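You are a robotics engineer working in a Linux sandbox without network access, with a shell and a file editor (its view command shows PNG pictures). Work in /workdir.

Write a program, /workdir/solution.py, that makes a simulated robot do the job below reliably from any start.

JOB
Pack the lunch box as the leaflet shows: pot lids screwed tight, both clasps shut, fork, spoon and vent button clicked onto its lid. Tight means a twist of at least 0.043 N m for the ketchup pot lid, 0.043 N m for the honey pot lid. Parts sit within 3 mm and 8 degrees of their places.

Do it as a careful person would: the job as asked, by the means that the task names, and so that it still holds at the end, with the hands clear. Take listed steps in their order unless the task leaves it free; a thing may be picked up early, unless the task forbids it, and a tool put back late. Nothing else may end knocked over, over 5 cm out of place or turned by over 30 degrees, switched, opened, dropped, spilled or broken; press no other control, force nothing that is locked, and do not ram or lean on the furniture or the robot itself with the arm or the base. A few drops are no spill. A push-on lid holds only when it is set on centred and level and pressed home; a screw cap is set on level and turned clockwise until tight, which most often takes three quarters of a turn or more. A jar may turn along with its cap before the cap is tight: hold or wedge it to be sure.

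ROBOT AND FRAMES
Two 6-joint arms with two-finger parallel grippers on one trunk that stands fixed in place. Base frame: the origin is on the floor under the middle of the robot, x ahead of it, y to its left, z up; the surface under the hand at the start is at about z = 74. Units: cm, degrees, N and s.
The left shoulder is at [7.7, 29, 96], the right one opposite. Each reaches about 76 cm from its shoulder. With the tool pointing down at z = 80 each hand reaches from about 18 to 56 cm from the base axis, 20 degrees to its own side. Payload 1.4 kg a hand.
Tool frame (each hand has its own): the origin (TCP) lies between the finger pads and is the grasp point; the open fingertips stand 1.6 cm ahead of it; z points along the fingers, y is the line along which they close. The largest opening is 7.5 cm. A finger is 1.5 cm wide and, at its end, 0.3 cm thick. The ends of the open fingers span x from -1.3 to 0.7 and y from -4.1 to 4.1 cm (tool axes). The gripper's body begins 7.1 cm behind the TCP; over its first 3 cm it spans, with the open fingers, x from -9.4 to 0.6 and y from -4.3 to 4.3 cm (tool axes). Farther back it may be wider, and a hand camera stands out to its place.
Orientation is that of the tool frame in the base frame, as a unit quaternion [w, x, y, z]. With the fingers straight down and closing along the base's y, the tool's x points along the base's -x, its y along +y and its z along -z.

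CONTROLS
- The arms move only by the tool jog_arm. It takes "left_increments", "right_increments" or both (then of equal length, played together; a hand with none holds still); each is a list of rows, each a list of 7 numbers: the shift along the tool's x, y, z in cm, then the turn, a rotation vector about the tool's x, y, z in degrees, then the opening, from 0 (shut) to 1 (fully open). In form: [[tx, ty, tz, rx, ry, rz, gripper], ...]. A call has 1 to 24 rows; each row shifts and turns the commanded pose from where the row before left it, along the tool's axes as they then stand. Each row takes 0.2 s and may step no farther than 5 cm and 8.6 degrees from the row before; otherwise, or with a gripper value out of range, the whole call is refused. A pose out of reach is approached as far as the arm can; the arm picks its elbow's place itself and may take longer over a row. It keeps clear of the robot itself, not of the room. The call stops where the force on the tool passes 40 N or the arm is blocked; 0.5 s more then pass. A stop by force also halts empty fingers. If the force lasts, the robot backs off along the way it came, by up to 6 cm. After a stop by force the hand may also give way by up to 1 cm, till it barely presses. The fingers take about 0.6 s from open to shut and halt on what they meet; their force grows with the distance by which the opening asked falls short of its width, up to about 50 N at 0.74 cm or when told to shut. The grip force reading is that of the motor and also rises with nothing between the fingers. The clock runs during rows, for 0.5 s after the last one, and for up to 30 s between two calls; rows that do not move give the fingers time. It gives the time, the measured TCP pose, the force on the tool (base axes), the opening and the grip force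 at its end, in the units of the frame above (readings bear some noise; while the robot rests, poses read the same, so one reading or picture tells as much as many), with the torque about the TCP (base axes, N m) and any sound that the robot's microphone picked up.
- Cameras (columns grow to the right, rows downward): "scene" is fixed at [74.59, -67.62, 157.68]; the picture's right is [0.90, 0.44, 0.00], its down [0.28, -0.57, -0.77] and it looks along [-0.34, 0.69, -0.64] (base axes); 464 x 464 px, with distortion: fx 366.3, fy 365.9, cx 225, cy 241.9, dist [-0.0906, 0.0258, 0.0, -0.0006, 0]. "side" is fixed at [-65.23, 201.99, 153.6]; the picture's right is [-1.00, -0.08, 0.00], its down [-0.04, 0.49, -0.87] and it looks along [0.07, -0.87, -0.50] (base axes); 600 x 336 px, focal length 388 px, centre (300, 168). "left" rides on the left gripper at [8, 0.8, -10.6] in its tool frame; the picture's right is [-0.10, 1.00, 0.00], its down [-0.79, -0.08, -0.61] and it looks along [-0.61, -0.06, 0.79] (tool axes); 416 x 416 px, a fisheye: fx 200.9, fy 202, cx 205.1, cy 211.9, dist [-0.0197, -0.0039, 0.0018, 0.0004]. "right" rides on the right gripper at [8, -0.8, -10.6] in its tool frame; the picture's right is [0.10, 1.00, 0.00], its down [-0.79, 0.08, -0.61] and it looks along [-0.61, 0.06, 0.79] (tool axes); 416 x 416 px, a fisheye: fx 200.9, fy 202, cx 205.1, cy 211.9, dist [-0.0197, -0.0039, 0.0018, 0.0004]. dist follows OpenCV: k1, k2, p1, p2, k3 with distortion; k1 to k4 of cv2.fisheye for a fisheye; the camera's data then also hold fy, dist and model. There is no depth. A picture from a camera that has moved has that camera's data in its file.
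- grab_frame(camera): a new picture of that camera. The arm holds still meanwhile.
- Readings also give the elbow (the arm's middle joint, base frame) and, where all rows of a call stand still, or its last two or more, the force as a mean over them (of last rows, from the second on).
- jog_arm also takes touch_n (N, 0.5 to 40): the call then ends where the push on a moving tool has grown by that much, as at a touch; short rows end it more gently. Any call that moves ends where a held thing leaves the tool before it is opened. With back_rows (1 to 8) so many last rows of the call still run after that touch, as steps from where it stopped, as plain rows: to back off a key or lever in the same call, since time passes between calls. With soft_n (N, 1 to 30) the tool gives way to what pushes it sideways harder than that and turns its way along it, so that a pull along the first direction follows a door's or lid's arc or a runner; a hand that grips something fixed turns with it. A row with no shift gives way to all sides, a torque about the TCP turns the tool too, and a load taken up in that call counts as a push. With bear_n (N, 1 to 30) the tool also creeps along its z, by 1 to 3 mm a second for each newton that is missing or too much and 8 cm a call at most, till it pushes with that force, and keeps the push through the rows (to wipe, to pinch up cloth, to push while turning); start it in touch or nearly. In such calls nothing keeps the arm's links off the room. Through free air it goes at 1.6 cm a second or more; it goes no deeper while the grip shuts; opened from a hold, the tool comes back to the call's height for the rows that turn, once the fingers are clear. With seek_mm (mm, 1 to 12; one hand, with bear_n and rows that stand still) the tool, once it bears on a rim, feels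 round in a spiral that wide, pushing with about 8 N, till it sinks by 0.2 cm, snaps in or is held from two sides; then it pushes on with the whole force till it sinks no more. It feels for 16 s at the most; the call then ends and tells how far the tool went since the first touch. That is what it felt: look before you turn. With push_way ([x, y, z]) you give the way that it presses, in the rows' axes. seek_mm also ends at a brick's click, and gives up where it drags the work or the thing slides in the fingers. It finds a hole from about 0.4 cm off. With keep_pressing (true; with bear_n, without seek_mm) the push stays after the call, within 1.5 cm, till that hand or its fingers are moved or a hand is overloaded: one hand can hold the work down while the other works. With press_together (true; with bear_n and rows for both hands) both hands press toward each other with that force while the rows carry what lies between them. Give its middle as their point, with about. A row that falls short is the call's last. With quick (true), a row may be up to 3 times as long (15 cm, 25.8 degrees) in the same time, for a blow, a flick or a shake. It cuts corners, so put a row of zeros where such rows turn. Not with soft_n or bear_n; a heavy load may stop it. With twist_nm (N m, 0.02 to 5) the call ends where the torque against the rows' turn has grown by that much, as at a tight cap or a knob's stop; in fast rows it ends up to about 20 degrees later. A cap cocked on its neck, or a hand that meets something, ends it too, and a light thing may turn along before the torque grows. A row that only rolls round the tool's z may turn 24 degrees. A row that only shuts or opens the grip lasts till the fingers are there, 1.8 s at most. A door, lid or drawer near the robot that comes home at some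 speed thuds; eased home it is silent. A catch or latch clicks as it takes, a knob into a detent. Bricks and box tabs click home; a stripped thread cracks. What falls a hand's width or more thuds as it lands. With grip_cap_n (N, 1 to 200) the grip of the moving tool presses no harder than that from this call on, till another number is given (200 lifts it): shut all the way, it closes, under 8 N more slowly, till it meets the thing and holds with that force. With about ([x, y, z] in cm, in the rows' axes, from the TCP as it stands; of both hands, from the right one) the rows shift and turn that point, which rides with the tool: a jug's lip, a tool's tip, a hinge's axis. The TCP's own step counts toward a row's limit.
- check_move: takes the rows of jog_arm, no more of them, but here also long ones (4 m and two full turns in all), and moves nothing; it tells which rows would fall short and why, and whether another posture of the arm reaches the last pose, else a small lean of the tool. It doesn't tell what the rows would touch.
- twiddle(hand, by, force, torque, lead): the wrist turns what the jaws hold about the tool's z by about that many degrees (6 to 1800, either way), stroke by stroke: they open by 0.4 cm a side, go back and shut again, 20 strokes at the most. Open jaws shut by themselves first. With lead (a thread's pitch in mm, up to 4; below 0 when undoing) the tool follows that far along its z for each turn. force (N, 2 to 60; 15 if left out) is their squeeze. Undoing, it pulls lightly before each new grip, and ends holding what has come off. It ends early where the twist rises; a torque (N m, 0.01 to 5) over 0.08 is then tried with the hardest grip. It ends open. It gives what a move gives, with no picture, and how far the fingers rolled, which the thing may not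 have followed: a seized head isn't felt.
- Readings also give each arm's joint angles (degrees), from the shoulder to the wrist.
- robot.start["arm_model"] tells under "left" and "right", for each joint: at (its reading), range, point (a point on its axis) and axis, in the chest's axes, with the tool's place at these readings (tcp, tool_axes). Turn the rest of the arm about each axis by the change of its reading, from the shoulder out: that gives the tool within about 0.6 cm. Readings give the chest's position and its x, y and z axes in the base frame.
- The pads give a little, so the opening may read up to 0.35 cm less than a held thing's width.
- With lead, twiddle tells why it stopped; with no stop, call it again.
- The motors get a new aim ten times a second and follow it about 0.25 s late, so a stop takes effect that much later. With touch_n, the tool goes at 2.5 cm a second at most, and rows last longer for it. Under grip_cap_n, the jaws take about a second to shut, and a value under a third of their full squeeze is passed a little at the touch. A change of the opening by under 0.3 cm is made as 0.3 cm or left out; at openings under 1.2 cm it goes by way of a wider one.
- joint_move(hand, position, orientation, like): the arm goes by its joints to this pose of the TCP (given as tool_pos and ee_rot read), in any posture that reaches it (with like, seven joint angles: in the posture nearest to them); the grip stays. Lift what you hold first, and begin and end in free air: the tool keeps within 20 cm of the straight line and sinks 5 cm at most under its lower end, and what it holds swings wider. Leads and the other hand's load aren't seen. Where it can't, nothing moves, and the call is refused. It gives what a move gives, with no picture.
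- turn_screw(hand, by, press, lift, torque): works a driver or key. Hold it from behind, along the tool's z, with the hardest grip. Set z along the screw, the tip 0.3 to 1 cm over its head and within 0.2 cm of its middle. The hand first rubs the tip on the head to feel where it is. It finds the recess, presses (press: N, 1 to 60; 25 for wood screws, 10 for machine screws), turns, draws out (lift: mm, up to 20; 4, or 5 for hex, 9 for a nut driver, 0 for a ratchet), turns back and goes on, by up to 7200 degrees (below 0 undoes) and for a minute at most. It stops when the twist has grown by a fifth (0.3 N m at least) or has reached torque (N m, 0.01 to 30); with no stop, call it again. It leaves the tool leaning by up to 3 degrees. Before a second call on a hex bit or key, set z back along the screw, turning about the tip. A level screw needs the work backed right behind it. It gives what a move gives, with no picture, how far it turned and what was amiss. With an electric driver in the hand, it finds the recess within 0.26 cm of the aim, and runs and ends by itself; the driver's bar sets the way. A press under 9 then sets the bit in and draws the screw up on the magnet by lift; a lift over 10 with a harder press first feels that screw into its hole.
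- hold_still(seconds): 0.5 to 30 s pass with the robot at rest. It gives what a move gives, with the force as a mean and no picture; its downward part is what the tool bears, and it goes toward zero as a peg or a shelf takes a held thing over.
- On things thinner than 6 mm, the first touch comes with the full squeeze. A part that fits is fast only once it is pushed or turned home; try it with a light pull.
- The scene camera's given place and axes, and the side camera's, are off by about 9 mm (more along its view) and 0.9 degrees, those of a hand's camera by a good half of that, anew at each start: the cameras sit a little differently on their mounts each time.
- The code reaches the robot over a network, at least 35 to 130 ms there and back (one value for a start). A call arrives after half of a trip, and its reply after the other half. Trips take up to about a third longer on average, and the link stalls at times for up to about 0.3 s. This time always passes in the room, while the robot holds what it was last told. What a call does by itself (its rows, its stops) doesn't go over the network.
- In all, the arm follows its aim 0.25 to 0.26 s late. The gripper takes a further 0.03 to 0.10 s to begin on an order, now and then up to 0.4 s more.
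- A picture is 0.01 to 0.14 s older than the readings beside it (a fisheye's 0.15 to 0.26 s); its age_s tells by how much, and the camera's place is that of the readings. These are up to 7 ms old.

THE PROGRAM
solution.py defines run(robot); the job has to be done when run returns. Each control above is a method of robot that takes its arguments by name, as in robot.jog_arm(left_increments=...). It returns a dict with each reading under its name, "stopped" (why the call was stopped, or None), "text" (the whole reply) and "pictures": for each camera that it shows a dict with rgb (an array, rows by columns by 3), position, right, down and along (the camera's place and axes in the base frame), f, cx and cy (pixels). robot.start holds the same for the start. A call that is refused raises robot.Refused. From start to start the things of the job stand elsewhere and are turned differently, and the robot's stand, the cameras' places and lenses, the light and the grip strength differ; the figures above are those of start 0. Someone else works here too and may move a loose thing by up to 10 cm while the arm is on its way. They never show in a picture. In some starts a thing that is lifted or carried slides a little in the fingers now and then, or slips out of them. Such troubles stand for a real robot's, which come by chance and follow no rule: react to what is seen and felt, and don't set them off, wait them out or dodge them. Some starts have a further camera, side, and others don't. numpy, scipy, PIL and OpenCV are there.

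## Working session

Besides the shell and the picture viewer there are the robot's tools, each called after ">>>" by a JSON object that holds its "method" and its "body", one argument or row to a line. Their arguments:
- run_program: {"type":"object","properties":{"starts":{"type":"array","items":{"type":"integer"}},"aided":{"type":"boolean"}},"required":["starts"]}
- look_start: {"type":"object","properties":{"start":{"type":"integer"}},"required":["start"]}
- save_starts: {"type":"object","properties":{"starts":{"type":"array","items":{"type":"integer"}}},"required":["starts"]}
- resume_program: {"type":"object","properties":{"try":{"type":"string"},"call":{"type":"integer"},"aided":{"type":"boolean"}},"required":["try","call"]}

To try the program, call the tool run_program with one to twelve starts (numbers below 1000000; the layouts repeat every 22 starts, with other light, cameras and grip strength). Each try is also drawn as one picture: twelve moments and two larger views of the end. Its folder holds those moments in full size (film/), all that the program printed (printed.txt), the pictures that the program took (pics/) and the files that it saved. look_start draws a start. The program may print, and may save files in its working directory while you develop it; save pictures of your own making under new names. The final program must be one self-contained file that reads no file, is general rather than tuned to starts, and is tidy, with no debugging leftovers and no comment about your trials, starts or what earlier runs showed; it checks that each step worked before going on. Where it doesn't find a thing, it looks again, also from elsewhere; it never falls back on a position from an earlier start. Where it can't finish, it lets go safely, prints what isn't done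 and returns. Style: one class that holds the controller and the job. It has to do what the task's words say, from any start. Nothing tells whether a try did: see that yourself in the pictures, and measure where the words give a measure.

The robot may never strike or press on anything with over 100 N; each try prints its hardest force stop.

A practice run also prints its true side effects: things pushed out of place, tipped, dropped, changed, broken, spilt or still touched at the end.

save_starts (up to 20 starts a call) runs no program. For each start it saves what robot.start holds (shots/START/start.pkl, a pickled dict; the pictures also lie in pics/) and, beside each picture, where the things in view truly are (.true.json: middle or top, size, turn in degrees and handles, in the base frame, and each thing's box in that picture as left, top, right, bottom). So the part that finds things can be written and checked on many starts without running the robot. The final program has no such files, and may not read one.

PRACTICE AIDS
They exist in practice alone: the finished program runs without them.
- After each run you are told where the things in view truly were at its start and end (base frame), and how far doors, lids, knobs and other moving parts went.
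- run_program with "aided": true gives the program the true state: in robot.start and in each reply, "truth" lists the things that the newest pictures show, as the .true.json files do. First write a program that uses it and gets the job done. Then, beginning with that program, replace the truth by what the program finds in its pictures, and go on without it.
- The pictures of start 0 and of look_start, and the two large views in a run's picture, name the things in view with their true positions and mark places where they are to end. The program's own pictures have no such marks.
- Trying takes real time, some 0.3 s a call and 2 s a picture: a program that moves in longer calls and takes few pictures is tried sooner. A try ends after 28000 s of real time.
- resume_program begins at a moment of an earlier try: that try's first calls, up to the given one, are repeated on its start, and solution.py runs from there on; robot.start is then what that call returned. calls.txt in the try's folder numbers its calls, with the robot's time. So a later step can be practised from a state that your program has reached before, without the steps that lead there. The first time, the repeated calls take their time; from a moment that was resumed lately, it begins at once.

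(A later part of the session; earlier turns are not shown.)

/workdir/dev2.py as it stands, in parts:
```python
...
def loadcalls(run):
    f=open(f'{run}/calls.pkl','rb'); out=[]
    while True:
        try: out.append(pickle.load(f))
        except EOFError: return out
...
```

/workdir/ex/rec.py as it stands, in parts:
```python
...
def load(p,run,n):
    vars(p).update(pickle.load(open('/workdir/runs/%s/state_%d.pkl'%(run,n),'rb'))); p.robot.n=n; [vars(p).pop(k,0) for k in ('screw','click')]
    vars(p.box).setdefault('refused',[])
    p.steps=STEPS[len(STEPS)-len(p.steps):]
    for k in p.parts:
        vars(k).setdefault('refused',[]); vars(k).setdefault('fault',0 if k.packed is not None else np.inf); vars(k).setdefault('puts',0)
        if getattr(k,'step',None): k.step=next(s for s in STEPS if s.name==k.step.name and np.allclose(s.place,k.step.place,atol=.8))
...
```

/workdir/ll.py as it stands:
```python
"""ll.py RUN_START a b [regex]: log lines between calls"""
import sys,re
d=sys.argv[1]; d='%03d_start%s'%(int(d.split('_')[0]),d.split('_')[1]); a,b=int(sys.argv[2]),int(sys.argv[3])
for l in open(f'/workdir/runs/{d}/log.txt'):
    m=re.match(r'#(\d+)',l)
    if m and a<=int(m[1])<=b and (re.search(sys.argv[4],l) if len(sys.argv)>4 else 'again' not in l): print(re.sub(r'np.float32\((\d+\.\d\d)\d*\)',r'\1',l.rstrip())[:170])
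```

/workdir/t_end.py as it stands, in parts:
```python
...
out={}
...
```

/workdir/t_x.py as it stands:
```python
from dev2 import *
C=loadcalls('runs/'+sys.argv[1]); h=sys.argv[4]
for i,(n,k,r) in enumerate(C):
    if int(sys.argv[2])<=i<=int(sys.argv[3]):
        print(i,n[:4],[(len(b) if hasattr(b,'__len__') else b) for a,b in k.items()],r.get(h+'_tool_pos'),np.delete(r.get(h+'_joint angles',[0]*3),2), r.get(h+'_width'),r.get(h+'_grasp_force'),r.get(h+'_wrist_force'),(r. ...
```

```bash
cd /workdir && python3 t_x.py 050_start19 216 234 right | cut -c1-190; python3 t_x.py 050_start19 543 564 left | cut -c1-190; python3 ll.py 50_19 541 566; tail -15 runs/050_start19/printed.txt | cut -c1-300; ls runs/050_start19
```

```text
216 grab [5] None [0 0] None None None 
217 jog_ [7] [44.09, -4.47, 78.01] [35.2 45.8 86.9 30.5 97.3 12.9] 4.1 0.2 [0.1, 0.0, 2.9] 
218 jog_ [2] [44.08, -4.5, 78.02] [35.3 45.7 86.9 30.5 97.3 12.8] 4.1 0.0 [1.7, 1.3, 0.6] 
219 jog_ [2] [44.1, -4.52, 77.99] [35.2 45.8 86.9 30.5 97.3 12.8] 4.1 0.1 [0.0, -0.2, 1.1] 
220 jog_ [2] [43.96, -4.64, 77.43] [35.2 46.5 86.9 30.5 97.3 12.8] 4.1 0.0 [-3.0, -1.5, 0.8] 
221 jog_ [1, 5] [43.99, -4.68, 77.45] [35.1 46.5 86.9 30.5 97.4 12.8] 2.58 8.9 [-1.5, -1.3, 1.4] 
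222 jog_ [1, 5] [43.96, -4.62, 77.45] [35.2 46.5 86.8 30.5 97.4 12.8] 2.36 16.7 [-5.4, -4.3, -0.3] 
223 jog_ [1, 5] [43.99, -4.63, 77.47] [35.2 46.5 86.8 30.5 97.4 12.8] 2.43 5.2 [-0.6, -0.7, 0.6] 
224 jog_ [4] [43.93, -4.74, 81.27] [35.1 42.5 84.5 36.9 97.4 12.8] 2.43 5.2 [-1.6, -1.5, -3.1] 
225 jog_ [11] [32.85, -3.62, 80.0] [ 45.9  28.9 110.9  24.2  96.2  11.2] 2.43 4.9 [0.6, -0.1, 1.1] 
226 grab [5] None [0 0] None None None 
227 jog_ [3] [33.2, -3.8, 77.57] [ 45.3  31.9 112.9  18.5  96.1  11.7] 2.43 5.3 [-0.5, -0.3, 2.3] 
228 jog_ [2] [33.2, -3.79, 77.58] [ 45.3  31.9 112.9  18.5  96.1  11.7] 2.43 5.5 [-2.5, -1.4, 0.2] 
229 jog_ [2] [33.23, -3.75, 77.56] [ 45.3  31.9 112.9  18.3  96.1  11.7] 2.43 5.2 [-0.8, 1.3, 1.1] 
230 jog_ [2] [33.18, -3.83, 77.41] [ 45.2  32.2 112.9  18.3  95.9  11.6] 2.43 5.2 [-0.4, -0.9, 2.1] 
231 jog_ [3] [33.2, -3.84, 77.43] [ 45.2  32.2 112.9  18.3  96.1  11.8] 4.14 0.1 [-0.2, -0.9, 0.4] 
232 jog_ [200, 6] [32.6, -4.09, 81.16] [ 45.5  26.2 111.9  25.5  96.   12.2] 4.14 0.1 [0.4, -1.1, -2.2] 
233 grab [5] None [0 0] None None None 
234 jog_ [15] [23.29, -38.22, 99.11] [-18.4  -4.8 107.8  81.6  92.5 -21.4] 4.14 0.2 [-1.8, 1.6, -2.7] 
543 grab [4] None [0 0] None None None 
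544 jog_ [7] [33.24, -2.88, 78.05] [ 52.6  45.8  86.   46.1  81.6 -71.6] 4.14 0.0 [2.8, -2.9, 0.2] 
545 jog_ [2] [33.19, -2.91, 77.98] [ 52.7  45.8  86.1  46.   81.4 -71.6] 4.14 0.0 [0.3, -0.6, 0.4] 
546 jog_ [2] [33.23, -2.82, 77.98] [ 52.6  45.8  86.1  46.1  81.4 -71.6] 4.14 0.1 [-1.8, 2.3, 1.4] 
547 jog_ [2] [33.16, -2.7, 77.69] [ 52.5  46.4  85.9  46.4  81.4 -71.7] 4.14 0.1 [-2.6, 4.1, 1.4] 
548 jog_ [1, 5] [33.18, -2.69, 77.73] [ 52.5  46.3  85.9  46.4  81.5 -71.7] 2.7 2.2 [-0.2, 0.2, -0.1] 
549 jog_ [1, 5] [33.19, -2.69, 77.73] [ 52.5  46.3  85.9  46.4  81.5 -71.7] 2.7 2.2 [-1.2, 0.5, 0.6] 
550 jog_ [4] [33.15, -2.34, 81.57] [ 52.3  42.2  83.6  53.1  81.5 -71.9] 2.7 1.8 [-1.3, -0.1, -1.4] 
551 jog_ [17] [45.61, 5.43, 84.39] [ 32.8  53.6  56.6  65.2  84.4 -34.1] 2.7 1.9 [-2.9, 0.9, 0.9] 
552 grab [4] None [0 0] None None None 
553 jog_ [7] [45.86, 4.88, 79.41] [ 33.2  56.3  63.1  54.6  84.3 -33.5] 2.7 1.9 [-1.6, 1.2, 1.2] 
554 jog_ [2] [45.65, 5.04, 79.4] [ 33.2  56.4  63.1  55.2  84.3 -33.5] 2.7 2.0 [-3.5, 2.6, -0.4] 
555 jog_ [2] [45.91, 4.88, 79.35] [ 33.1  56.3  63.2  54.5  84.3 -33.5] 2.7 1.9 [3.7, -1.5, -0.5] 
556 jog_ [2] [45.81, 4.98, 79.28] [ 33.1  56.3  63.4  54.5  84.3 -33.6] 2.7 2.5 [2.5, -1.8, 0.1] 
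557 jog_ [2] [45.76, 4.97, 79.15] [ 33.1  56.3  63.6  54.3  84.3 -33.5] 2.7 2.2 [2.5, -0.1, 0.7] 
558 jog_ [2] [45.65, 5.14, 78.99] [ 33.   56.7  63.4  54.7  84.3 -33.6] 2.7 2.0 [-5.7, 3.8, 1.4] 
559 jog_ [2] [45.66, 5.19, 78.87] [ 33.   56.8  63.4  54.7  84.3 -33.6] 2.7 2.0 [-3.2, 2.2, 1.2] 
560 jog_ [3] [45.82, 5.19, 79.09] [ 32.9  56.8  63.   55.   84.3 -33.6] 3.19 0.0 [1.0, -2.3, -1.0] 
561 jog_ [200, 8] [45.76, 5.48, 83.79] [ 32.6  53.3  58.7  62.8  84.3 -33.8] 3.19 0.1 [0.4, -0.4, -1.5] 
562 grab [4] None [0 0] None None None 
563 jog_ [18] [45.4, 4.8, 84.82] [30.  51.9 58.9 64.2 93.1 43.2] 3.19 0.1 [6.5, -3.4, -0.8] 
564 grab [4] None [0 0] None None None 
#541 inspect cheese [0.20 .08 .13 .64 -.05 -.44] 0.80 0.28 (0.94, 272.14)
#541 inspect cheese [0.20 .08 .13 .64 -.05 -.44] 0.80 0.28 (0.89, 283.83)
#541 END cheese 1.00 [0.20 .09 .13 .64 -.05 -.44] [0.22 -3.57 .80 -63.0 .00]
#541 SAVED tomato
#541 PLAN tomato left 0.96 7.00 0.95
#543 locate tomato [-.09 -.04 -.16 -.01 .01 -.93] 0.02 0.82 0.40
#547 down [0.16 .09 -.01 .42 .34 -.07]
#549 picked [0.18 .09 .03 .42 .28 -.07] 2.70 2.20
#552 slid? [-.06 -.04 .16 -.58 1.23 .15] 0.79 0.81
#552 measure tomato [-.02 -.00 .04 -.09 .20 .05] 0.79 0.29
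#559 put [-.01 -.01 .39 -.10 -.01 .25] 63.41 0
#564 inspect tomato [0.35 .40 .02 -.75 .50 -1.83] 0.83 0.55 (0.92, 231.38)
#564 inspect tomato [0.35 .40 .02 -.75 .50 -1.83] 0.83 0.55 (0.90, 317.37)
#564 END tomato 2.76 [0.42 .44 .02 -.75 .50 -1.83] [0.38 3.97 .00 179.0 115.0]
#564 SAVED honey pot
#565 PLAN honey pot left 1.69 14.00 1.50
Trying again: the tomato is not where it was.
Trying again: the box's way is no longer clear.
May not sit exactly in place: tomato
The lunch box is packed.
calls.pkl
calls.txt
film
film.png
log.txt
pics
printed.txt
solution.py
state_302.pkl
state_348.pkl
state_382.pkl
state_402.pkl
state_427.pkl
state_452.pkl
state_492.pkl
state_518.pkl
state_541.pkl
state_564.pkl
state_595.pkl
state_623.pkl
state_66.pkl
state_677.pkl
state_738.pkl
state_778.pkl
state_792.pkl
state_825.pkl
state_850.pkl
state_879.pkl
views.pkl
```

```bash
cd /workdir && cat t_soft.py; cat > t_cl.py <<'E'
"""t_cl.py RUN regex: clutch sequences (width/force per call) by cap"""
from dev2 import *
import glob,re
caps=[float(a) for a in sys.argv[2:]]
for d in sorted(glob.glob('runs/%03d_*'%int(sys.argv[1]))):
    C=loadcalls(d); i=1
    while i<len(C):
        n,k,r=C[i]
        if k.get('grip_cap_n') in caps and n=='jog_arm':
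            h=[x for x in('left','right') if x+'_increments' in k][0]; j=i
            w0=next(C[m][2][h+'_width'] for m in range(i-1,-1,-1) if h+'_width' in C[m][2])
            seq=[]
            while j<len(C) and C[j][1].get('grip_cap_n')==k['grip_cap_n']: seq.append('%.2f/%.1f'%(C[j][2][h+'_width'],C[j][2][h+'_grasp_force'])); j+=1
            nx=['%.2f/%.1f'%(C[m][2][h+'_width'],C[m][2][h+'_grasp_force']) for m in range(j,min(j+2,len(C))) if h+'_width' in C[m][2]]
            print(d[-7:],i,h[0],'cap',k['grip_cap_n'],'from',w0,' '.join(seq),'|',' '.join(nx)); i=j
        else: i+=1
E
python3 t_cl.py 50 1 1.5 | sort -k5,5 -s
```

```text
from dev2 import *
import re,glob
for r in sys.argv[2:]:
 for d in sorted(glob.glob(f'runs/{int(r):03d}_start*')):
  C=loadcalls(d); name=None
  for l in open(d+'/log.txt'):
    m=re.match(r'#\d+ PLAN (.*) (left|right)',l)
    if m: name,h=m[1],m[2]
    m=re.match(r'#(\d+) picked',l)
    if m and re.search(sys.argv[1],name):
        n=int(m[1]); seq=[]
        for nm,k,rep in C[n:n+45]:
            if nm!='jog_arm' or h+'_increments' not in k: continue
            if seq and k[h+'_increments'][0][6]>C[n][1][h+'_increments'][0][6]+.01: break
            seq.append((rep[h+'_width'],rep[h+'_grasp_force']))
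        s=np.array(seq); print(d[-7:].replace('start',''),n,name[:8],h[0],'from %.1f'%C[n-1][2][h+'_width'],'L' if C[n][2]['stopped'] else '',' '.join('%.2f/%.1f'%tuple(x) for x in s[:3]),'| %.2f %.1f-%.1f'%(s[:,0].min(),s[:,1].min(),s[:,1].max()))
start14 110 r cap 1 from 4.72 2.86/2.6 2.86/1.7 | 2.86/1.9 2.86/1.9
start14 660 r cap 1 from 4.7 2.83/1.3 2.81/2.1 | 2.81/2.0 2.81/1.3
start16 427 r cap 1 from 4.76 2.91/2.7 2.90/2.0 | 2.90/1.9 2.90/1.4
start17 420 r cap 1 from 4.79 2.92/2.0 2.91/1.3 | 2.91/1.3 2.91/1.8
start18 166 r cap 1 from 4.71 2.92/0.8 2.92/0.0 2.92/0.8 | 2.92/1.0 2.92/0.5
start18 618 r cap 1 from 4.78 2.98/0.3 2.77/5.2 2.77/4.6 | 2.77/5.5 2.75/4.3
start19 221 r cap 1 from 4.1 2.58/8.9 2.36/16.7 2.43/5.2 | 2.43/5.2 2.43/4.9
start19 548 l cap 1 from 4.14 2.70/2.2 2.70/2.2 | 2.70/1.8 2.70/1.9
start21 406 r cap 1 from 4.21 2.77/2.7 2.77/2.7 | 2.77/2.5 2.77/2.9
start14 239 r cap 1.5 from 5.37 3.21/2.4 3.21/1.9 | 3.21/1.6 3.21/1.0
start14 262 r cap 1.5 from 5.29 3.51/1.1 3.54/2.4 | 3.54/2.1 3.54/2.2
start14 590 l cap 1.5 from 5.21 3.19/4.6 3.16/4.5 | 3.16/4.8 3.16/3.8
start15 305 r cap 1.5 from 5.36 3.47/0.7 3.13/2.1 3.13/2.7 | 3.13/3.2 3.13/2.9
start15 320 r cap 1.5 from 4.32 3.33/1.1 3.33/1.6 | 3.33/1.1 3.33/1.1
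start15 345 l cap 1.5 from 4.44 3.08/3.7 3.10/3.7 | 3.10/2.8 3.10/3.2
start15 358 l cap 1.5 from 4.6 3.31/1.4 3.31/1.0 | 3.31/1.1 3.31/1.5
start15 385 r cap 1.5 from 3.75 2.62/1.2 2.62/1.7 | 0.39/0.0 0.00/32.4
start15 444 r cap 1.5 from 3.84 2.39/1.4 2.39/1.2 | 2.25/0.0 0.00/18.3
start16 312 r cap 1.5 from 4.72 3.28/2.7 3.28/2.4 | 3.28/2.1 3.28/1.9
start16 334 r cap 1.5 from 5.38 3.37/4.6 3.30/1.1 | 3.30/1.5 3.30/1.8
start16 407 r cap 1.5 from 5.22 3.16/2.8 3.16/2.9 | 3.16/2.5 3.16/2.0
start17 251 r cap 1.5 from 5.35 3.30/7.3 3.19/2.7 3.19/2.9 | 3.19/3.0 3.19/2.9
start17 264 r cap 1.5 from 4.6 3.33/1.7 3.33/1.0 | 3.31/1.4 3.31/1.3
start17 280 r cap 1.5 from 4.53 3.29/2.0 3.29/1.2 | 3.29/2.0 3.29/1.8
start17 309 r cap 1.5 from 5.38 3.49/11.3 3.24/2.1 3.24/1.3 | 3.23/2.5 3.23/2.2
start17 398 r cap 1.5 from 4.14 3.09/5.7 3.09/4.9 | 3.09/5.2 3.09/5.5
start18 312 r cap 1.5 from 5.36 3.49/1.5 2.98/5.2 2.81/6.1 2.81/5.6 | 2.81/6.4 2.81/6.0
start18 335 r cap 1.5 from 5.3 3.42/1.1 3.08/2.9 3.08/3.1 | 3.08/3.0 3.08/2.7
start18 592 r cap 1.5 from 5.17 3.15/7.8 3.11/5.8 | 3.11/6.6 3.08/4.0
start19 410 r cap 1.5 from 5.36 3.50/11.4 3.27/1.8 3.27/1.2 | 3.27/2.0 3.27/1.3
start19 436 r cap 1.5 from 5.4 3.34/2.2 3.31/1.2 | 3.31/1.1 3.31/1.3
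start19 527 l cap 1.5 from 5.24 3.15/1.5 3.15/0.8 | 3.15/1.4 3.04/4.5
start21 109 l cap 1.5 from 5.22 3.10/4.1 3.09/4.3 | 3.09/4.2 3.09/3.9
start21 235 r cap 1.5 from 5.34 3.47/1.2 3.06/3.6 3.06/2.9 | 3.06/3.6 3.06/3.4
start21 248 r cap 1.5 from 4.56 3.06/4.0 3.06/3.5 | 3.06/3.1 3.06/3.6
start21 276 r cap 1.5 from 5.34 3.52/13.8 3.28/1.1 3.28/1.5 | 3.28/1.3 3.28/1.9
start21 380 l cap 1.5 from 5.18 3.10/6.3 3.10/5.4 | 3.10/5.8 3.10/5.4
```

```bash
cd /workdir && cat t_end.py | head -40; cat > t_tom.py <<'E'
from dev2 import *
import glob,re
for r in sys.argv[2:]:
 for d in sorted(glob.glob('runs/%03d_*'%int(r))):
    C=loadcalls(d); last=None; out=[]
    for i,(n,k,rep) in enumerate(C):
        for t in rep.get('truth') or []:
            if sys.argv[1] in t['name']:
                cur=np.r_[t['centre'],t['tilt']]
                if last is None or np.abs(cur-last)[:3].max()>.25 or abs(cur[3]-last[3])>4: out.append('#%d (%.1f %.1f %.1f) %d'%(i,*cur)); last=cur
    print(d[5:],' '.join(out))
E
python3 t_tom.py tomato 50 48; python3 - <<'E'
import json,glob
for t in json.load(open(sorted(glob.glob('/workdir/shots/0/pics/*scene.true.json'))[0])) if glob.glob('/workdir/shots/0/pics/*scene.true.json') else []:
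    print(t) if 'tomato' in str(t) else 0
E
```

```text
"""END estimates against truth, by kind"""
import sys,glob,re,numpy as np
from solution import STEPS
out={}
for r in sys.argv[1:]:
  if not r.isdigit(): continue
  for d in sorted(glob.glob(f'/workdir/runs/{int(r):03d}_start*')):
    for l in open(d+'/log.txt'):
        m=re.match(r'#(\d+) END (.*?) ([\d.]+) \[(.*?)\](.*)',l)
        if not m: continue
        e=np.array(m[4].split(),float); tr=[np.array(t.split(),float) for t in re.findall(r'\[(.*?)\]',m[5])]
        if not tr: continue
        st=[s for s in STEPS if s.name==m[2]]
        t=max(tr,key=lambda t:t[2]+.01*t[0]); s=min(st,key=lambda s:np.linalg.norm(s.place[:3,3]-t[:3])); o=t[:3]-s.place[:3,3]
        out.setdefault(m[2],[]).append((d.split('start')[1]+'#'+m[1],e,o,t))
for k,v in out.items():
    T=np.array([x[2] for x in v]); E=np.array([x[1][:3] for x in v])-T
    print('%-15s n=%d true mean %s sd %s max %.2f | est err mean %s sd %s'%(k,len(v),T.mean(0).round(2),T.std(0).round(2),np.hypot(*T[:,:2].T).max(),E.mean(0).round(2),E.std(0).round(2)))
    if 'v' in sys.argv:
      for n,e,o,t in v:
        if np.hypot(*o[:2])>.2 or np.hypot(*(e[:2]-o[:2]))>.2 or t[4]>2 or abs(o[2])>.15: print('     ',n,'est',e,'true',o.round(2),t[3:])
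050_start14 #0 (43.5 -15.3 76.2) 0 #112 (43.3 -15.4 79.9) 1 #113 (49.0 -25.8 79.1) 1 #115 (49.0 -25.7 76.9) 1 #118 (48.7 -25.7 76.3) 1 #604 (47.1 -18.5 76.2) 104 #662 (47.2 -18.6 80.1) 104 #663 (47.5 2.5 83.0) 104 #665 (47.6 2.7 77.6) 104 #672 (47.7 2.7 77.3) 104 #673 (47.6 2.6 77.0) 104 #1058 (47.4 3.0 77.0) 104
050_start15 #0 (44.3 -22.9 76.2) 0
050_start16 #0 (41.4 -26.2 76.2) 0 #429 (41.6 -26.1 80.2) 1 #430 (46.7 -5.9 83.2) 1 #433 (47.1 -5.7 78.3) 1 #436 (46.8 -5.8 77.8) 1 #439 (46.8 -5.8 77.0) 0
050_start17 #0 (43.2 -26.3 76.2) 0 #422 (43.1 -26.4 79.8) 0 #423 (40.4 -1.9 83.0) 1 #425 (41.0 -1.7 78.0) 1 #429 (40.8 -1.8 77.7) 0 #430 (40.6 -1.9 77.3) 1 #431 (40.6 -1.9 77.0) 0
050_start18 #0 (41.5 -18.2 76.2) 0 #169 (41.6 -18.3 80.4) 0 #170 (39.2 -31.2 79.1) 1 #172 (39.2 -31.2 76.8) 1 #174 (39.1 -31.2 76.5) 1 #176 (39.0 -31.2 76.2) 0 #621 (38.8 -31.3 80.0) 1 #622 (45.9 -2.7 83.0) 1 #624 (46.2 -2.6 77.8) 1 #631 (46.1 -2.7 77.5) 1 #632 (45.9 -2.8 77.0) 1 #756 (45.5 -2.9 77.0) 0 #761 (45.2 -2.9 77.0) 0
050_start19 #0 (42.6 -11.3 76.2) 0 #163 (44.1 -4.1 76.2) 139 #224 (44.1 -4.1 80.0) 139 #225 (32.8 -2.8 78.8) 139 #227 (33.0 -2.8 76.4) 138 #550 (33.0 -2.6 80.0) 139 #551 (45.6 5.0 83.0) 139 #553 (46.1 4.7 78.0) 141 #558 (45.8 4.9 77.6) 140 #560 (46.2 4.6 77.0) 117
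050_start20 #0 (41.8 -19.3 76.2) 0
050_start21 #0 (36.3 -17.5 76.2) 0 #408 (36.3 -17.5 80.0) 0 #409 (37.5 0.8 83.3) 0 #411 (37.7 1.1 78.0) 1 #415 (37.6 1.1 77.0) 0
048_start2 #0 (47.4 -32.9 76.2) 0 #199 (47.4 -32.7 80.0) 1 #200 (50.7 -12.8 83.3) 1 #203 (50.6 -12.7 77.3) 1 #211 (50.5 -12.6 77.0) 0
```

```bash
cd /workdir && ls -t ex | head -8; ls runs | grep -E '^04[1-6]'; cat ex/g3.py; for d in runs/041_* runs/042_* runs/043_* runs/044_*; do echo == $d; grep -v -E 'locate|PLAN' $d/log.txt | cut -c1-150 | head -24; done
```

```text
g3.py
r.py
rec.py
g1.py
g2.py
probe2.py
all.py
e14.py
041_start0
042_start2
043_start0
044_start3
045_start2
046_start2
@guarded
def run(p):
    load(p,'040_start2',283); p.read(p.robot.start); part=p.named('pink cup')[0]; step=STEPS[6]; ways=holds(part.name)
    for cap,dz in ((4,0),(4,-.3),(7,0),(7,-.3),(10,-.1),(2.5,-.1),(7,.25),(4,-.15),(7,-.15),(14,-.15)):
        QUIET[0]=True
        plan=p.approach(part,p.seating(step,p.box.T,p.seat_room(step))); arm=plan.arm
        goal=moved(part.T@ways.tools[plan.grip,plan.take],dz*Z)
        p.poise(arm,goal,TIP*Z,.15,.35,by=[moved(goal,2*Z)]); p.sink(arm,goal,TIP*Z,4); d=gap(p.tool(arm),goal)[:3]+dz*Z; o=[]
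        def rd(): o.append('%.2f/%.1f%s'%(arm.width,p.reply[arm.hand+'_grasp_force'],'L' if p.reply['stopped'] else ''))
        arm.opening=0
        for k in range(3): p.send((arm,[arm.q]),rest=4,alarms=0,grip_cap_n=cap); rd()
        p.go(arm,moved(p.tool(arm),3*Z),pace=1.8,rest=0,alarms=0); rd(); p.send((arm,[]),rest=6,alarms=0); rd()
        v=p.look(arm); t=[t for t in p.robot.truth if 'pink' in t['name']][0]; p.note('held',view=v,part=('pink cup',moved(part.T,3*Z)))
        print(cap,dz,d.round(2),' '.join(o),t['foot_top_z'],t['tilt'])
        p.go(arm,moved(goal,.1*Z),pace=1.0); p.grip(arm,7.2); p.rise(arm,MAT+6)
== runs/041_start0
== runs/042_start2
== runs/043_start0
== runs/044_start3grep: runs/041_start0/log.txt: No such file or directory
grep: runs/042_start2/log.txt: No such file or directory
grep: runs/043_start0/log.txt: No such file or directory
grep: runs/044_start3/log.txt: No such file or directory
```

```bash
cd /workdir && cat ex/g1.py; for d in runs/041_* runs/042_* runs/043_* runs/044_*; do echo == $d; cut -c1-170 $d/printed.txt | head -14; done; grep -n "def f\|for .* in" runs/04[1234]_*/solution.py | awk -F: '$2>2150' | cut -c1-220 | grep -v -E "truth|parts|arms|STEPS" | tail -30
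```

```text
def run(robot):
    h='right'; w0=robot.start[h+'_width']
    def g(o,rows=3,cap=None):
        k={} if cap is None else dict(grip_cap_n=cap)
        r=robot.jog_arm(**{h+'_increments':[[0,0,0,0,0,0,o/7.5]]*rows},**k)
        t=r['clock']-g.t; g.t=r['clock']
        return '%.2f/%.0f%s'%(r[h+'_width'],r[h+'_grasp_force'],'L' if r['stopped'] else '')
    g.t=robot.start['clock']
    for cap in (20,14,9,30):
        o=[]
        for k in range(10):
            o.append(g(0,5,cap)+'>'+g(0,3)); g(1.7+.05*k,2)
        print(cap,' '.join(o))
== runs/041_start0
3.15>3.11/0.0(1.2) 2.76>2.80/3.6(0.8) 2.76>2.80/3.4(0.8) 2.76>2.80/3.5(1.6) 4.00>3.99/0.1(1.1)
3.15>3.18/0.0(1.2) 2.76>2.80/0.1L(1.0) 2.76>2.80/0.0(0.8) 2.76>2.80/0.0(1.5) 4.00>3.99/0.1(1.2)
3.15>3.18/0.2(1.2) 2.76>2.80/0.0(0.8) 2.76>2.80/0.0(0.8) 2.76>2.80/0.1(1.5) 4.00>3.99/0.1(1.2)
3.15>3.18/0.1(1.0) 2.76>2.80/0.1(0.8) 2.76>2.80/0.1(0.8) 2.76>2.80/0.1(1.5) 4.00>3.99/0.0(1.2)
3.15>3.18/0.0(1.2) 2.76>2.80/0.0(1.0) 2.76>2.80/0.0(0.7) 2.76>2.80/0.0(1.6) 4.00>3.99/0.0(1.2)
3.15>3.18/0.1(1.2) 2.76>2.80/0.0(0.9) 2.76>2.80/0.1(0.8) 2.76>2.80/0.0(1.6) 4.00>3.99/0.0(1.2)
 2.76>2.80/0.1(1.0) 2.76>2.80/0.0(0.8) 2.76>2.80/0.0(1.5) 4.00>3.99/0.1(1.2)
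 2.76>2.80/0.0(0.8) 2.76>2.80/0.1(0.8) 2.76>2.80/0.1(1.6) 4.00>3.99/0.0(1.1)
 2.76>2.80/0.0(0.8) 2.76>2.80/0.0(0.8) 2.76>2.80/0.1(1.6) 4.00>3.99/0.1(1.2)
 2.76>2.80/0.0(1.0) 2.76>2.80/0.1(0.7) 2.76>2.80/0.2(1.6) 4.00>3.99/0.0(1.2)
== runs/042_start2
0.90>0.83/0.5(1.2) 0.30>0.44/12.1(1.7) 0.30>0.44/12.2(0.8) 0.30>0.44/12.0(0.8) 0.30>0.44/19.9(1.8) 1.80>1.84/0.1(1.2)
0.90>0.85/0.1(1.0) 0.30>0.35/9.7(1.7) 0.30>0.39/9.4(1.3) 0.30>0.41/10.4(0.8) 0.30>0.41/10.7(1.6) 1.80>1.82/0.0(1.6)
 0.30>0.41/3.5L(2.3) 0.30>0.25/56.8L(0.9) 0.30>0.25/56.8(0.8) 0.30>0.25/56.9(1.6) 1.80>1.77/0.2(1.2)
 0.30>0.35/7.7L(1.1) 0.30>0.37/7.6(0.8) 0.30>0.37/7.9(0.8) 0.30>0.37/8.2(1.6) 1.80>1.77/0.1(1.2)
0.90>0.92/0.0(1.0) 0.34>0.37/5.7(0.8) 0.34>0.37/4.8(0.8) 0.34>0.37/5.0(0.8) 0.34>0.39/6.6(1.6) 1.80>1.77/0.0(1.2)
0.90>0.94/0.1(1.2) 0.34>0.39/5.7(0.8) 0.34>0.37/4.5(0.8) 0.34>0.37/4.6(0.8) 0.34>0.37/4.2(1.6) 1.80>1.77/0.0(1.0)
 0.34>0.44/0.2L(1.0) 0.34>0.23/56.6(1.3) 0.34>0.21/57.0(0.8) 0.34>0.16/56.9(1.6) 1.80>1.84/0.1(2.4)
 0.34>0.32/4.2(1.0) 0.34>0.30/4.4(0.8) 0.34>0.30/3.2(0.8) 0.34>0.30/3.8(1.6) 1.80>1.82/0.1(1.2)
0.90>0.83/0.1(1.0) 0.38>0.35/3.6(1.0) 0.38>0.35/2.9(0.8) 0.38>0.35/2.6(0.8) 0.38>0.32/2.6(1.6) 1.80>1.84/0.0(1.2)
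0.90>0.87/0.0(1.2) 0.38>0.37/2.3(1.2) 0.38>0.37/2.6(0.8) 0.38>0.35/1.9(0.8) 0.38>0.35/2.0(1.6) 1.80>1.75/0.1(1.1)
 0.38>0.37/3.3(1.0) 0.38>0.35/2.0(0.8) 0.38>0.35/2.3(0.8) 0.38>0.35/2.2(1.6) 1.80>1.84/0.0(1.2)
 0.38>0.35/3.0(1.0) 0.38>0.35/2.7(0.8) 0.38>0.35/3.0(0.8) 0.38>0.35/3.2(1.6) 1.80>1.84/0.1(1.2)
0.90>0.87/0.0(1.2) 0.42>0.51/0.1(1.2) 0.42>0.51/0.0(0.8) 0.42>0.51/0.0(0.8) 0.42>0.51/0.0(1.6) 1.80>1.82/0.1(1.2)
0.90>0.83/0.0(1.0) 0.42>0.44/0.4(1.0) 0.42>0.44/0.3(0.8) 0.42>0.44/0.1(0.8) 0.42>0.44/0.1(1.6) 1.80>1.84/0.1(1.2)
== runs/043_start0
cap 1 2.83/1.9(1.9)>2.83/2.1 2.76/4.9(1.6)>2.76/4.8 2.87/1.9(1.6)>2.87/1.1 2.83/2.8(1.6)>2.83/2.8 2.87/2.0(1.6)>2.87/1.8 2.90/1.2(1.5)>2.90/1.0 2.90/1.6(1.6)>2.90/1.3 2.9
cap 2 2.83/1.1(1.8)>2.83/1.5 2.76/2.7(1.6)>2.76/2.6 2.83/2.0(1.5)>2.83/2.0 2.83/1.3(1.6)>2.83/1.1 2.73/3.7(1.6)>2.73/3.8 2.83/1.0(1.5)>2.59/4.8 2.69/3.4(1.8)>2.69/2.7 2.6
cap 3 2.59/2.6(1.9)>2.59/2.5 2.52/5.4(1.8)>2.52/5.6 2.55/4.8(1.8)>2.55/5.1 2.62/2.0(1.8)>2.62/2.7 2.48/10.6(1.6)>2.48/6.6
== runs/044_start3
cap 1 3.48/1.7(1.9)>3.50/1.6 3.34/2.5(1.5)>3.33/2.2 3.38/2.1(1.6)>3.38/2.8 3.51/1.4(1.6)>3.53/2.2 3.48/1.9(1.6)>3.48/2.0 3.33/2.3(1.6)>3.33/2.3 3.36/2.9(1.8)>3.36/2.1 3.3
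cap 2 3.17/1.8(1.8)>3.19/3.1 3.46/3.2(1.5)>3.44/2.3 3.38/3.3(1.7)>3.38/2.9 3.44/2.9(1.6)>3.44/2.9 3.48/2.8(1.6)>3.48/1.2 3.51/2.1(1.6)>3.51/2.1 3.53/1.7(1.5)>3.53/1.5 3.3
cap 3 3.29/2.7(1.8)>3.29/2.0 3.34/2.0(1.6)>3.36/2.9 3.42/3.0(1.5)>3.42/2.3 2.94/4.5(1.8)>2.94/4.2 3.08/7.5(1.8)>2.89/5.4 2.94/5.0(1.8)>2.93/4.0 3.10/2.5(1.9)>3.10/2.0 2.9
runs/042_start2/solution.py:2154:            pickle.dump((name,k,{a:b for a,b in r.items() if a!='pictures'}),s.f); s.f.flush(); return r
runs/042_start2/solution.py:2158:    if isinstance(a,np.ndarray): return '['+' '.join('%.2f'%x if abs(x)<10 else '%.1f'%x for x in a.ravel()).replace(' 0.',' .').replace('-0.','-.')+']'
runs/042_start2/solution.py:2169:    pickle.dump({k:v for k,v in vars(p).items() if k not in('robot','found','reply')},open('state_%d.pkl'%p.robot.n,'wb')); open('log.txt','a').write('#%d SAVED %s\n'%(p.robot.n,tag))
runs/042_start2/solution.py:2172:    vars(p).update(pickle.load(open('/workdir/runs/%s/state_%d.pkl'%(run,n),'rb'))); p.robot.n=n; [vars(p).pop(k,0) for k in ('screw','click')]
runs/042_start2/solution.py:2183:    return [np.r_[carry(inv(B),t['centre'])[:2],t['foot_top_z'][0]-B[2,3],wrapped(t['yaw']-b[0]['yaw']),t['tilt']] for t in tr if name in t['name'] and ('lid' in name or 'lid' not in t['n
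runs/042_start2/solution.py:2184:def where(e): return ' < '.join('%s:%d'%(x.name,x.lineno) for x in traceback.extract_tb(e.__traceback__)[::-1][:5])
runs/042_start2/solution.py:2190:            tb=traceback.extract_tb(e.__traceback__); open('log.txt','a').write('#%d EXC %r %s\n'%(robot.n,e,' < '.join('%s:%d'%(x.name,x.lineno) for x in tb[::-1][:6]))); print('EXC',rep
runs/042_start2/solution.py:2207:        for k in range(10):
runs/042_start2/solution.py:2210:        for shut in (.3,.34,.38,.42):
runs/042_start2/solution.py:2211:          for k in range(4):
runs/043_start0/solution.py:2152:            snd=[l for l in r.get('text','').split('\n') if 'sound' in l.lower() or 'click' in l.lower() or 'thud' in l.lower() or 'out of reach' in l]
runs/043_start0/solution.py:2154:            pickle.dump((name,k,{a:b for a,b in r.items() if a!='pictures'}),s.f); s.f.flush(); return r
runs/043_start0/solution.py:2158:    if isinstance(a,np.ndarray): return '['+' '.join('%.2f'%x if abs(x)<10 else '%.1f'%x for x in a.ravel()).replace(' 0.',' .').replace('-0.','-.')+']'
runs/043_start0/solution.py:2169:    pickle.dump({k:v for k,v in vars(p).items() if k not in('robot','found','reply')},open('state_%d.pkl'%p.robot.n,'wb')); open('log.txt','a').write('#%d SAVED %s\n'%(p.robot.n,tag))
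runs/043_start0/solution.py:2172:    vars(p).update(pickle.load(open('/workdir/runs/%s/state_%d.pkl'%(run,n),'rb'))); p.robot.n=n; [vars(p).pop(k,0) for k in ('screw','click')]
runs/043_start0/solution.py:2183:    return [np.r_[carry(inv(B),t['centre'])[:2],t['foot_top_z'][0]-B[2,3],wrapped(t['yaw']-b[0]['yaw']),t['tilt']] for t in tr if name in t['name'] and ('lid' in name or 'lid' not in t['n
runs/043_start0/solution.py:2184:def where(e): return ' < '.join('%s:%d'%(x.name,x.lineno) for x in traceback.extract_tb(e.__traceback__)[::-1][:5])
runs/043_start0/solution.py:2190:            tb=traceback.extract_tb(e.__traceback__); open('log.txt','a').write('#%d EXC %r %s\n'%(robot.n,e,' < '.join('%s:%d'%(x.name,x.lineno) for x in tb[::-1][:6]))); print('EXC',rep
runs/043_start0/solution.py:2204:    for cap in (1,2,3):
runs/043_start0/solution.py:2206:        for k in range(12):
runs/044_start3/solution.py:2152:            snd=[l for l in r.get('text','').split('\n') if 'sound' in l.lower() or 'click' in l.lower() or 'thud' in l.lower() or 'out of reach' in l]
runs/044_start3/solution.py:2154:            pickle.dump((name,k,{a:b for a,b in r.items() if a!='pictures'}),s.f); s.f.flush(); return r
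runs/044_start3/solution.py:2158:    if isinstance(a,np.ndarray): return '['+' '.join('%.2f'%x if abs(x)<10 else '%.1f'%x for x in a.ravel()).replace(' 0.',' .').replace('-0.','-.')+']'
runs/044_start3/solution.py:2169:    pickle.dump({k:v for k,v in vars(p).items() if k not in('robot','found','reply')},open('state_%d.pkl'%p.robot.n,'wb')); open('log.txt','a').write('#%d SAVED %s\n'%(p.robot.n,tag))
runs/044_start3/solution.py:2172:    vars(p).update(pickle.load(open('/workdir/runs/%s/state_%d.pkl'%(run,n),'rb'))); p.robot.n=n; [vars(p).pop(k,0) for k in ('screw','click')]
runs/044_start3/solution.py:2183:    return [np.r_[carry(inv(B),t['centre'])[:2],t['foot_top_z'][0]-B[2,3],wrapped(t['yaw']-b[0]['yaw']),t['tilt']] for t in tr if name in t['name'] and ('lid' in name or 'lid' not in t['n
runs/044_start3/solution.py:2184:def where(e): return ' < '.join('%s:%d'%(x.name,x.lineno) for x in traceback.extract_tb(e.__traceback__)[::-1][:5])
runs/044_start3/solution.py:2190:            tb=traceback.extract_tb(e.__traceback__); open('log.txt','a').write('#%d EXC %r %s\n'%(robot.n,e,' < '.join('%s:%d'%(x.name,x.lineno) for x in tb[::-1][:6]))); print('EXC',rep
runs/044_start3/solution.py:2204:    for cap in (1,2,3):
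runs/044_start3/solution.py:2206:        for k in range(12):
```

```bash
cd /workdir && python3 ll.py 50_15 295 450 '.' | grep -v -E 'inspect|slid\?' | cut -c1-150 | head -70; python3 t_tom.py bread 50 | grep start15 | cut -c1-100 >/dev/null
```

```text
#297 END ice pack 0.47 [0.10 -.03 .06 .23 1.87 .17] [-7.70 -.13 .40 .00 .00]
#297 SAVED bread
#297 PLAN bread right 1.51 21.00 1.50
#300 locate bread [-.25 .02 -.05 -.17 -.10 -.04] 0.34 0.97 0.35
#304 down [0.14 -.03 .17 .01 -.55 .11]
#307 picked [0.16 .01 .18 .13 -.58 .17] 3.13 2.70
#310 measure bread [-.05 .04 -.00 .07 -.95 -.01] 0.87 0.46
#317 laid [0.15 -.08 -.09 -.42 -.16 .19]
#319 lies [0.16 -.00 .01 -.75 .26 -.20] [-7.60 -.23 1.80 .00 .00]
#331 laid [-.09 .07 .19 -.85 .63 -.13]
#333 lies [-.13 -.07 .03 -.83 .18 .19] [-7.90 -.34 1.80 .00 .00]
#337 END bread 1.04 [-.11 -.20 .05 -.95 -.30 .14] [-7.90 -.34 1.80 .00 .00]
#337 PLAN bread left 0.35 0.00 0.68
#344 down [0.02 .08 .06 -.12 -.12 .15]
#346 picked [0.10 .06 .12 -.12 -.26 .18] 3.10 3.70
#349 measure bread [0.07 -.02 .11 .36 -2.47 -.43] 0.95 0.43
#355 laid [0.03 -.03 .01 -.20 -.73 -.02]
#357 lies [0.11 .15 .04 -.09 .04 -.84] [-7.70 .07 1.80 .00 .00]
#367 laid [0.06 .06 .04 -.45 .36 -.07]
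#369 lies [0.07 .08 .05 .04 .05 .02] [-7.70 -.03 1.80 1.00 .00]
#373 END bread 0.31 [0.05 .04 .01 -.49 -.42 .12] [-7.70 -.03 1.80 1.00 .00]
#373 SAVED bread
#373 PLAN bread right 1.96 21.00 0.34
#376 locate bread [-.26 .23 .14 .15 .31 -.00] 0.03 0.87 0.41
#376 PLAN bread right 2.78 21.00 0.12
#377 locate bread [-.00 .00 .01 .03 .07 -.06] 0.09 0.88 0.43
#384 down [0.62 -.37 .22 -.69 -1.48 -.14]
#386 picked [0.90 -.79 .32 -1.65 -2.13 -.76] 2.62 1.70
#387 !! [] stopped in row 4 (right hand): the held thing left the tool; the commanded pose is now the measured one
#387 TROUBLE the bread has slipped out of the fingers lose:927 < send:908 < go:972 < lift:1779 < fetch:1860
#437 PLAN bread right 2.56 21.00 0.15
#439 locate bread [0.04 .08 .13 2.55 1.00 .17] 32.07 0.97 0.38
#443 down [-.02 -.08 .13 .16 -.26 -.22]
#445 picked [0.20 -.52 .13 -.67 -1.09 -.16] 2.39 1.20
#446 !! [] stopped in row 3 (right hand): the held thing left the tool; the commanded pose is now the measured one
#447 TROUBLE the bread has slipped out of the fingers lose:927 < send:908 < send:910 < go:972 < lift:1779
```

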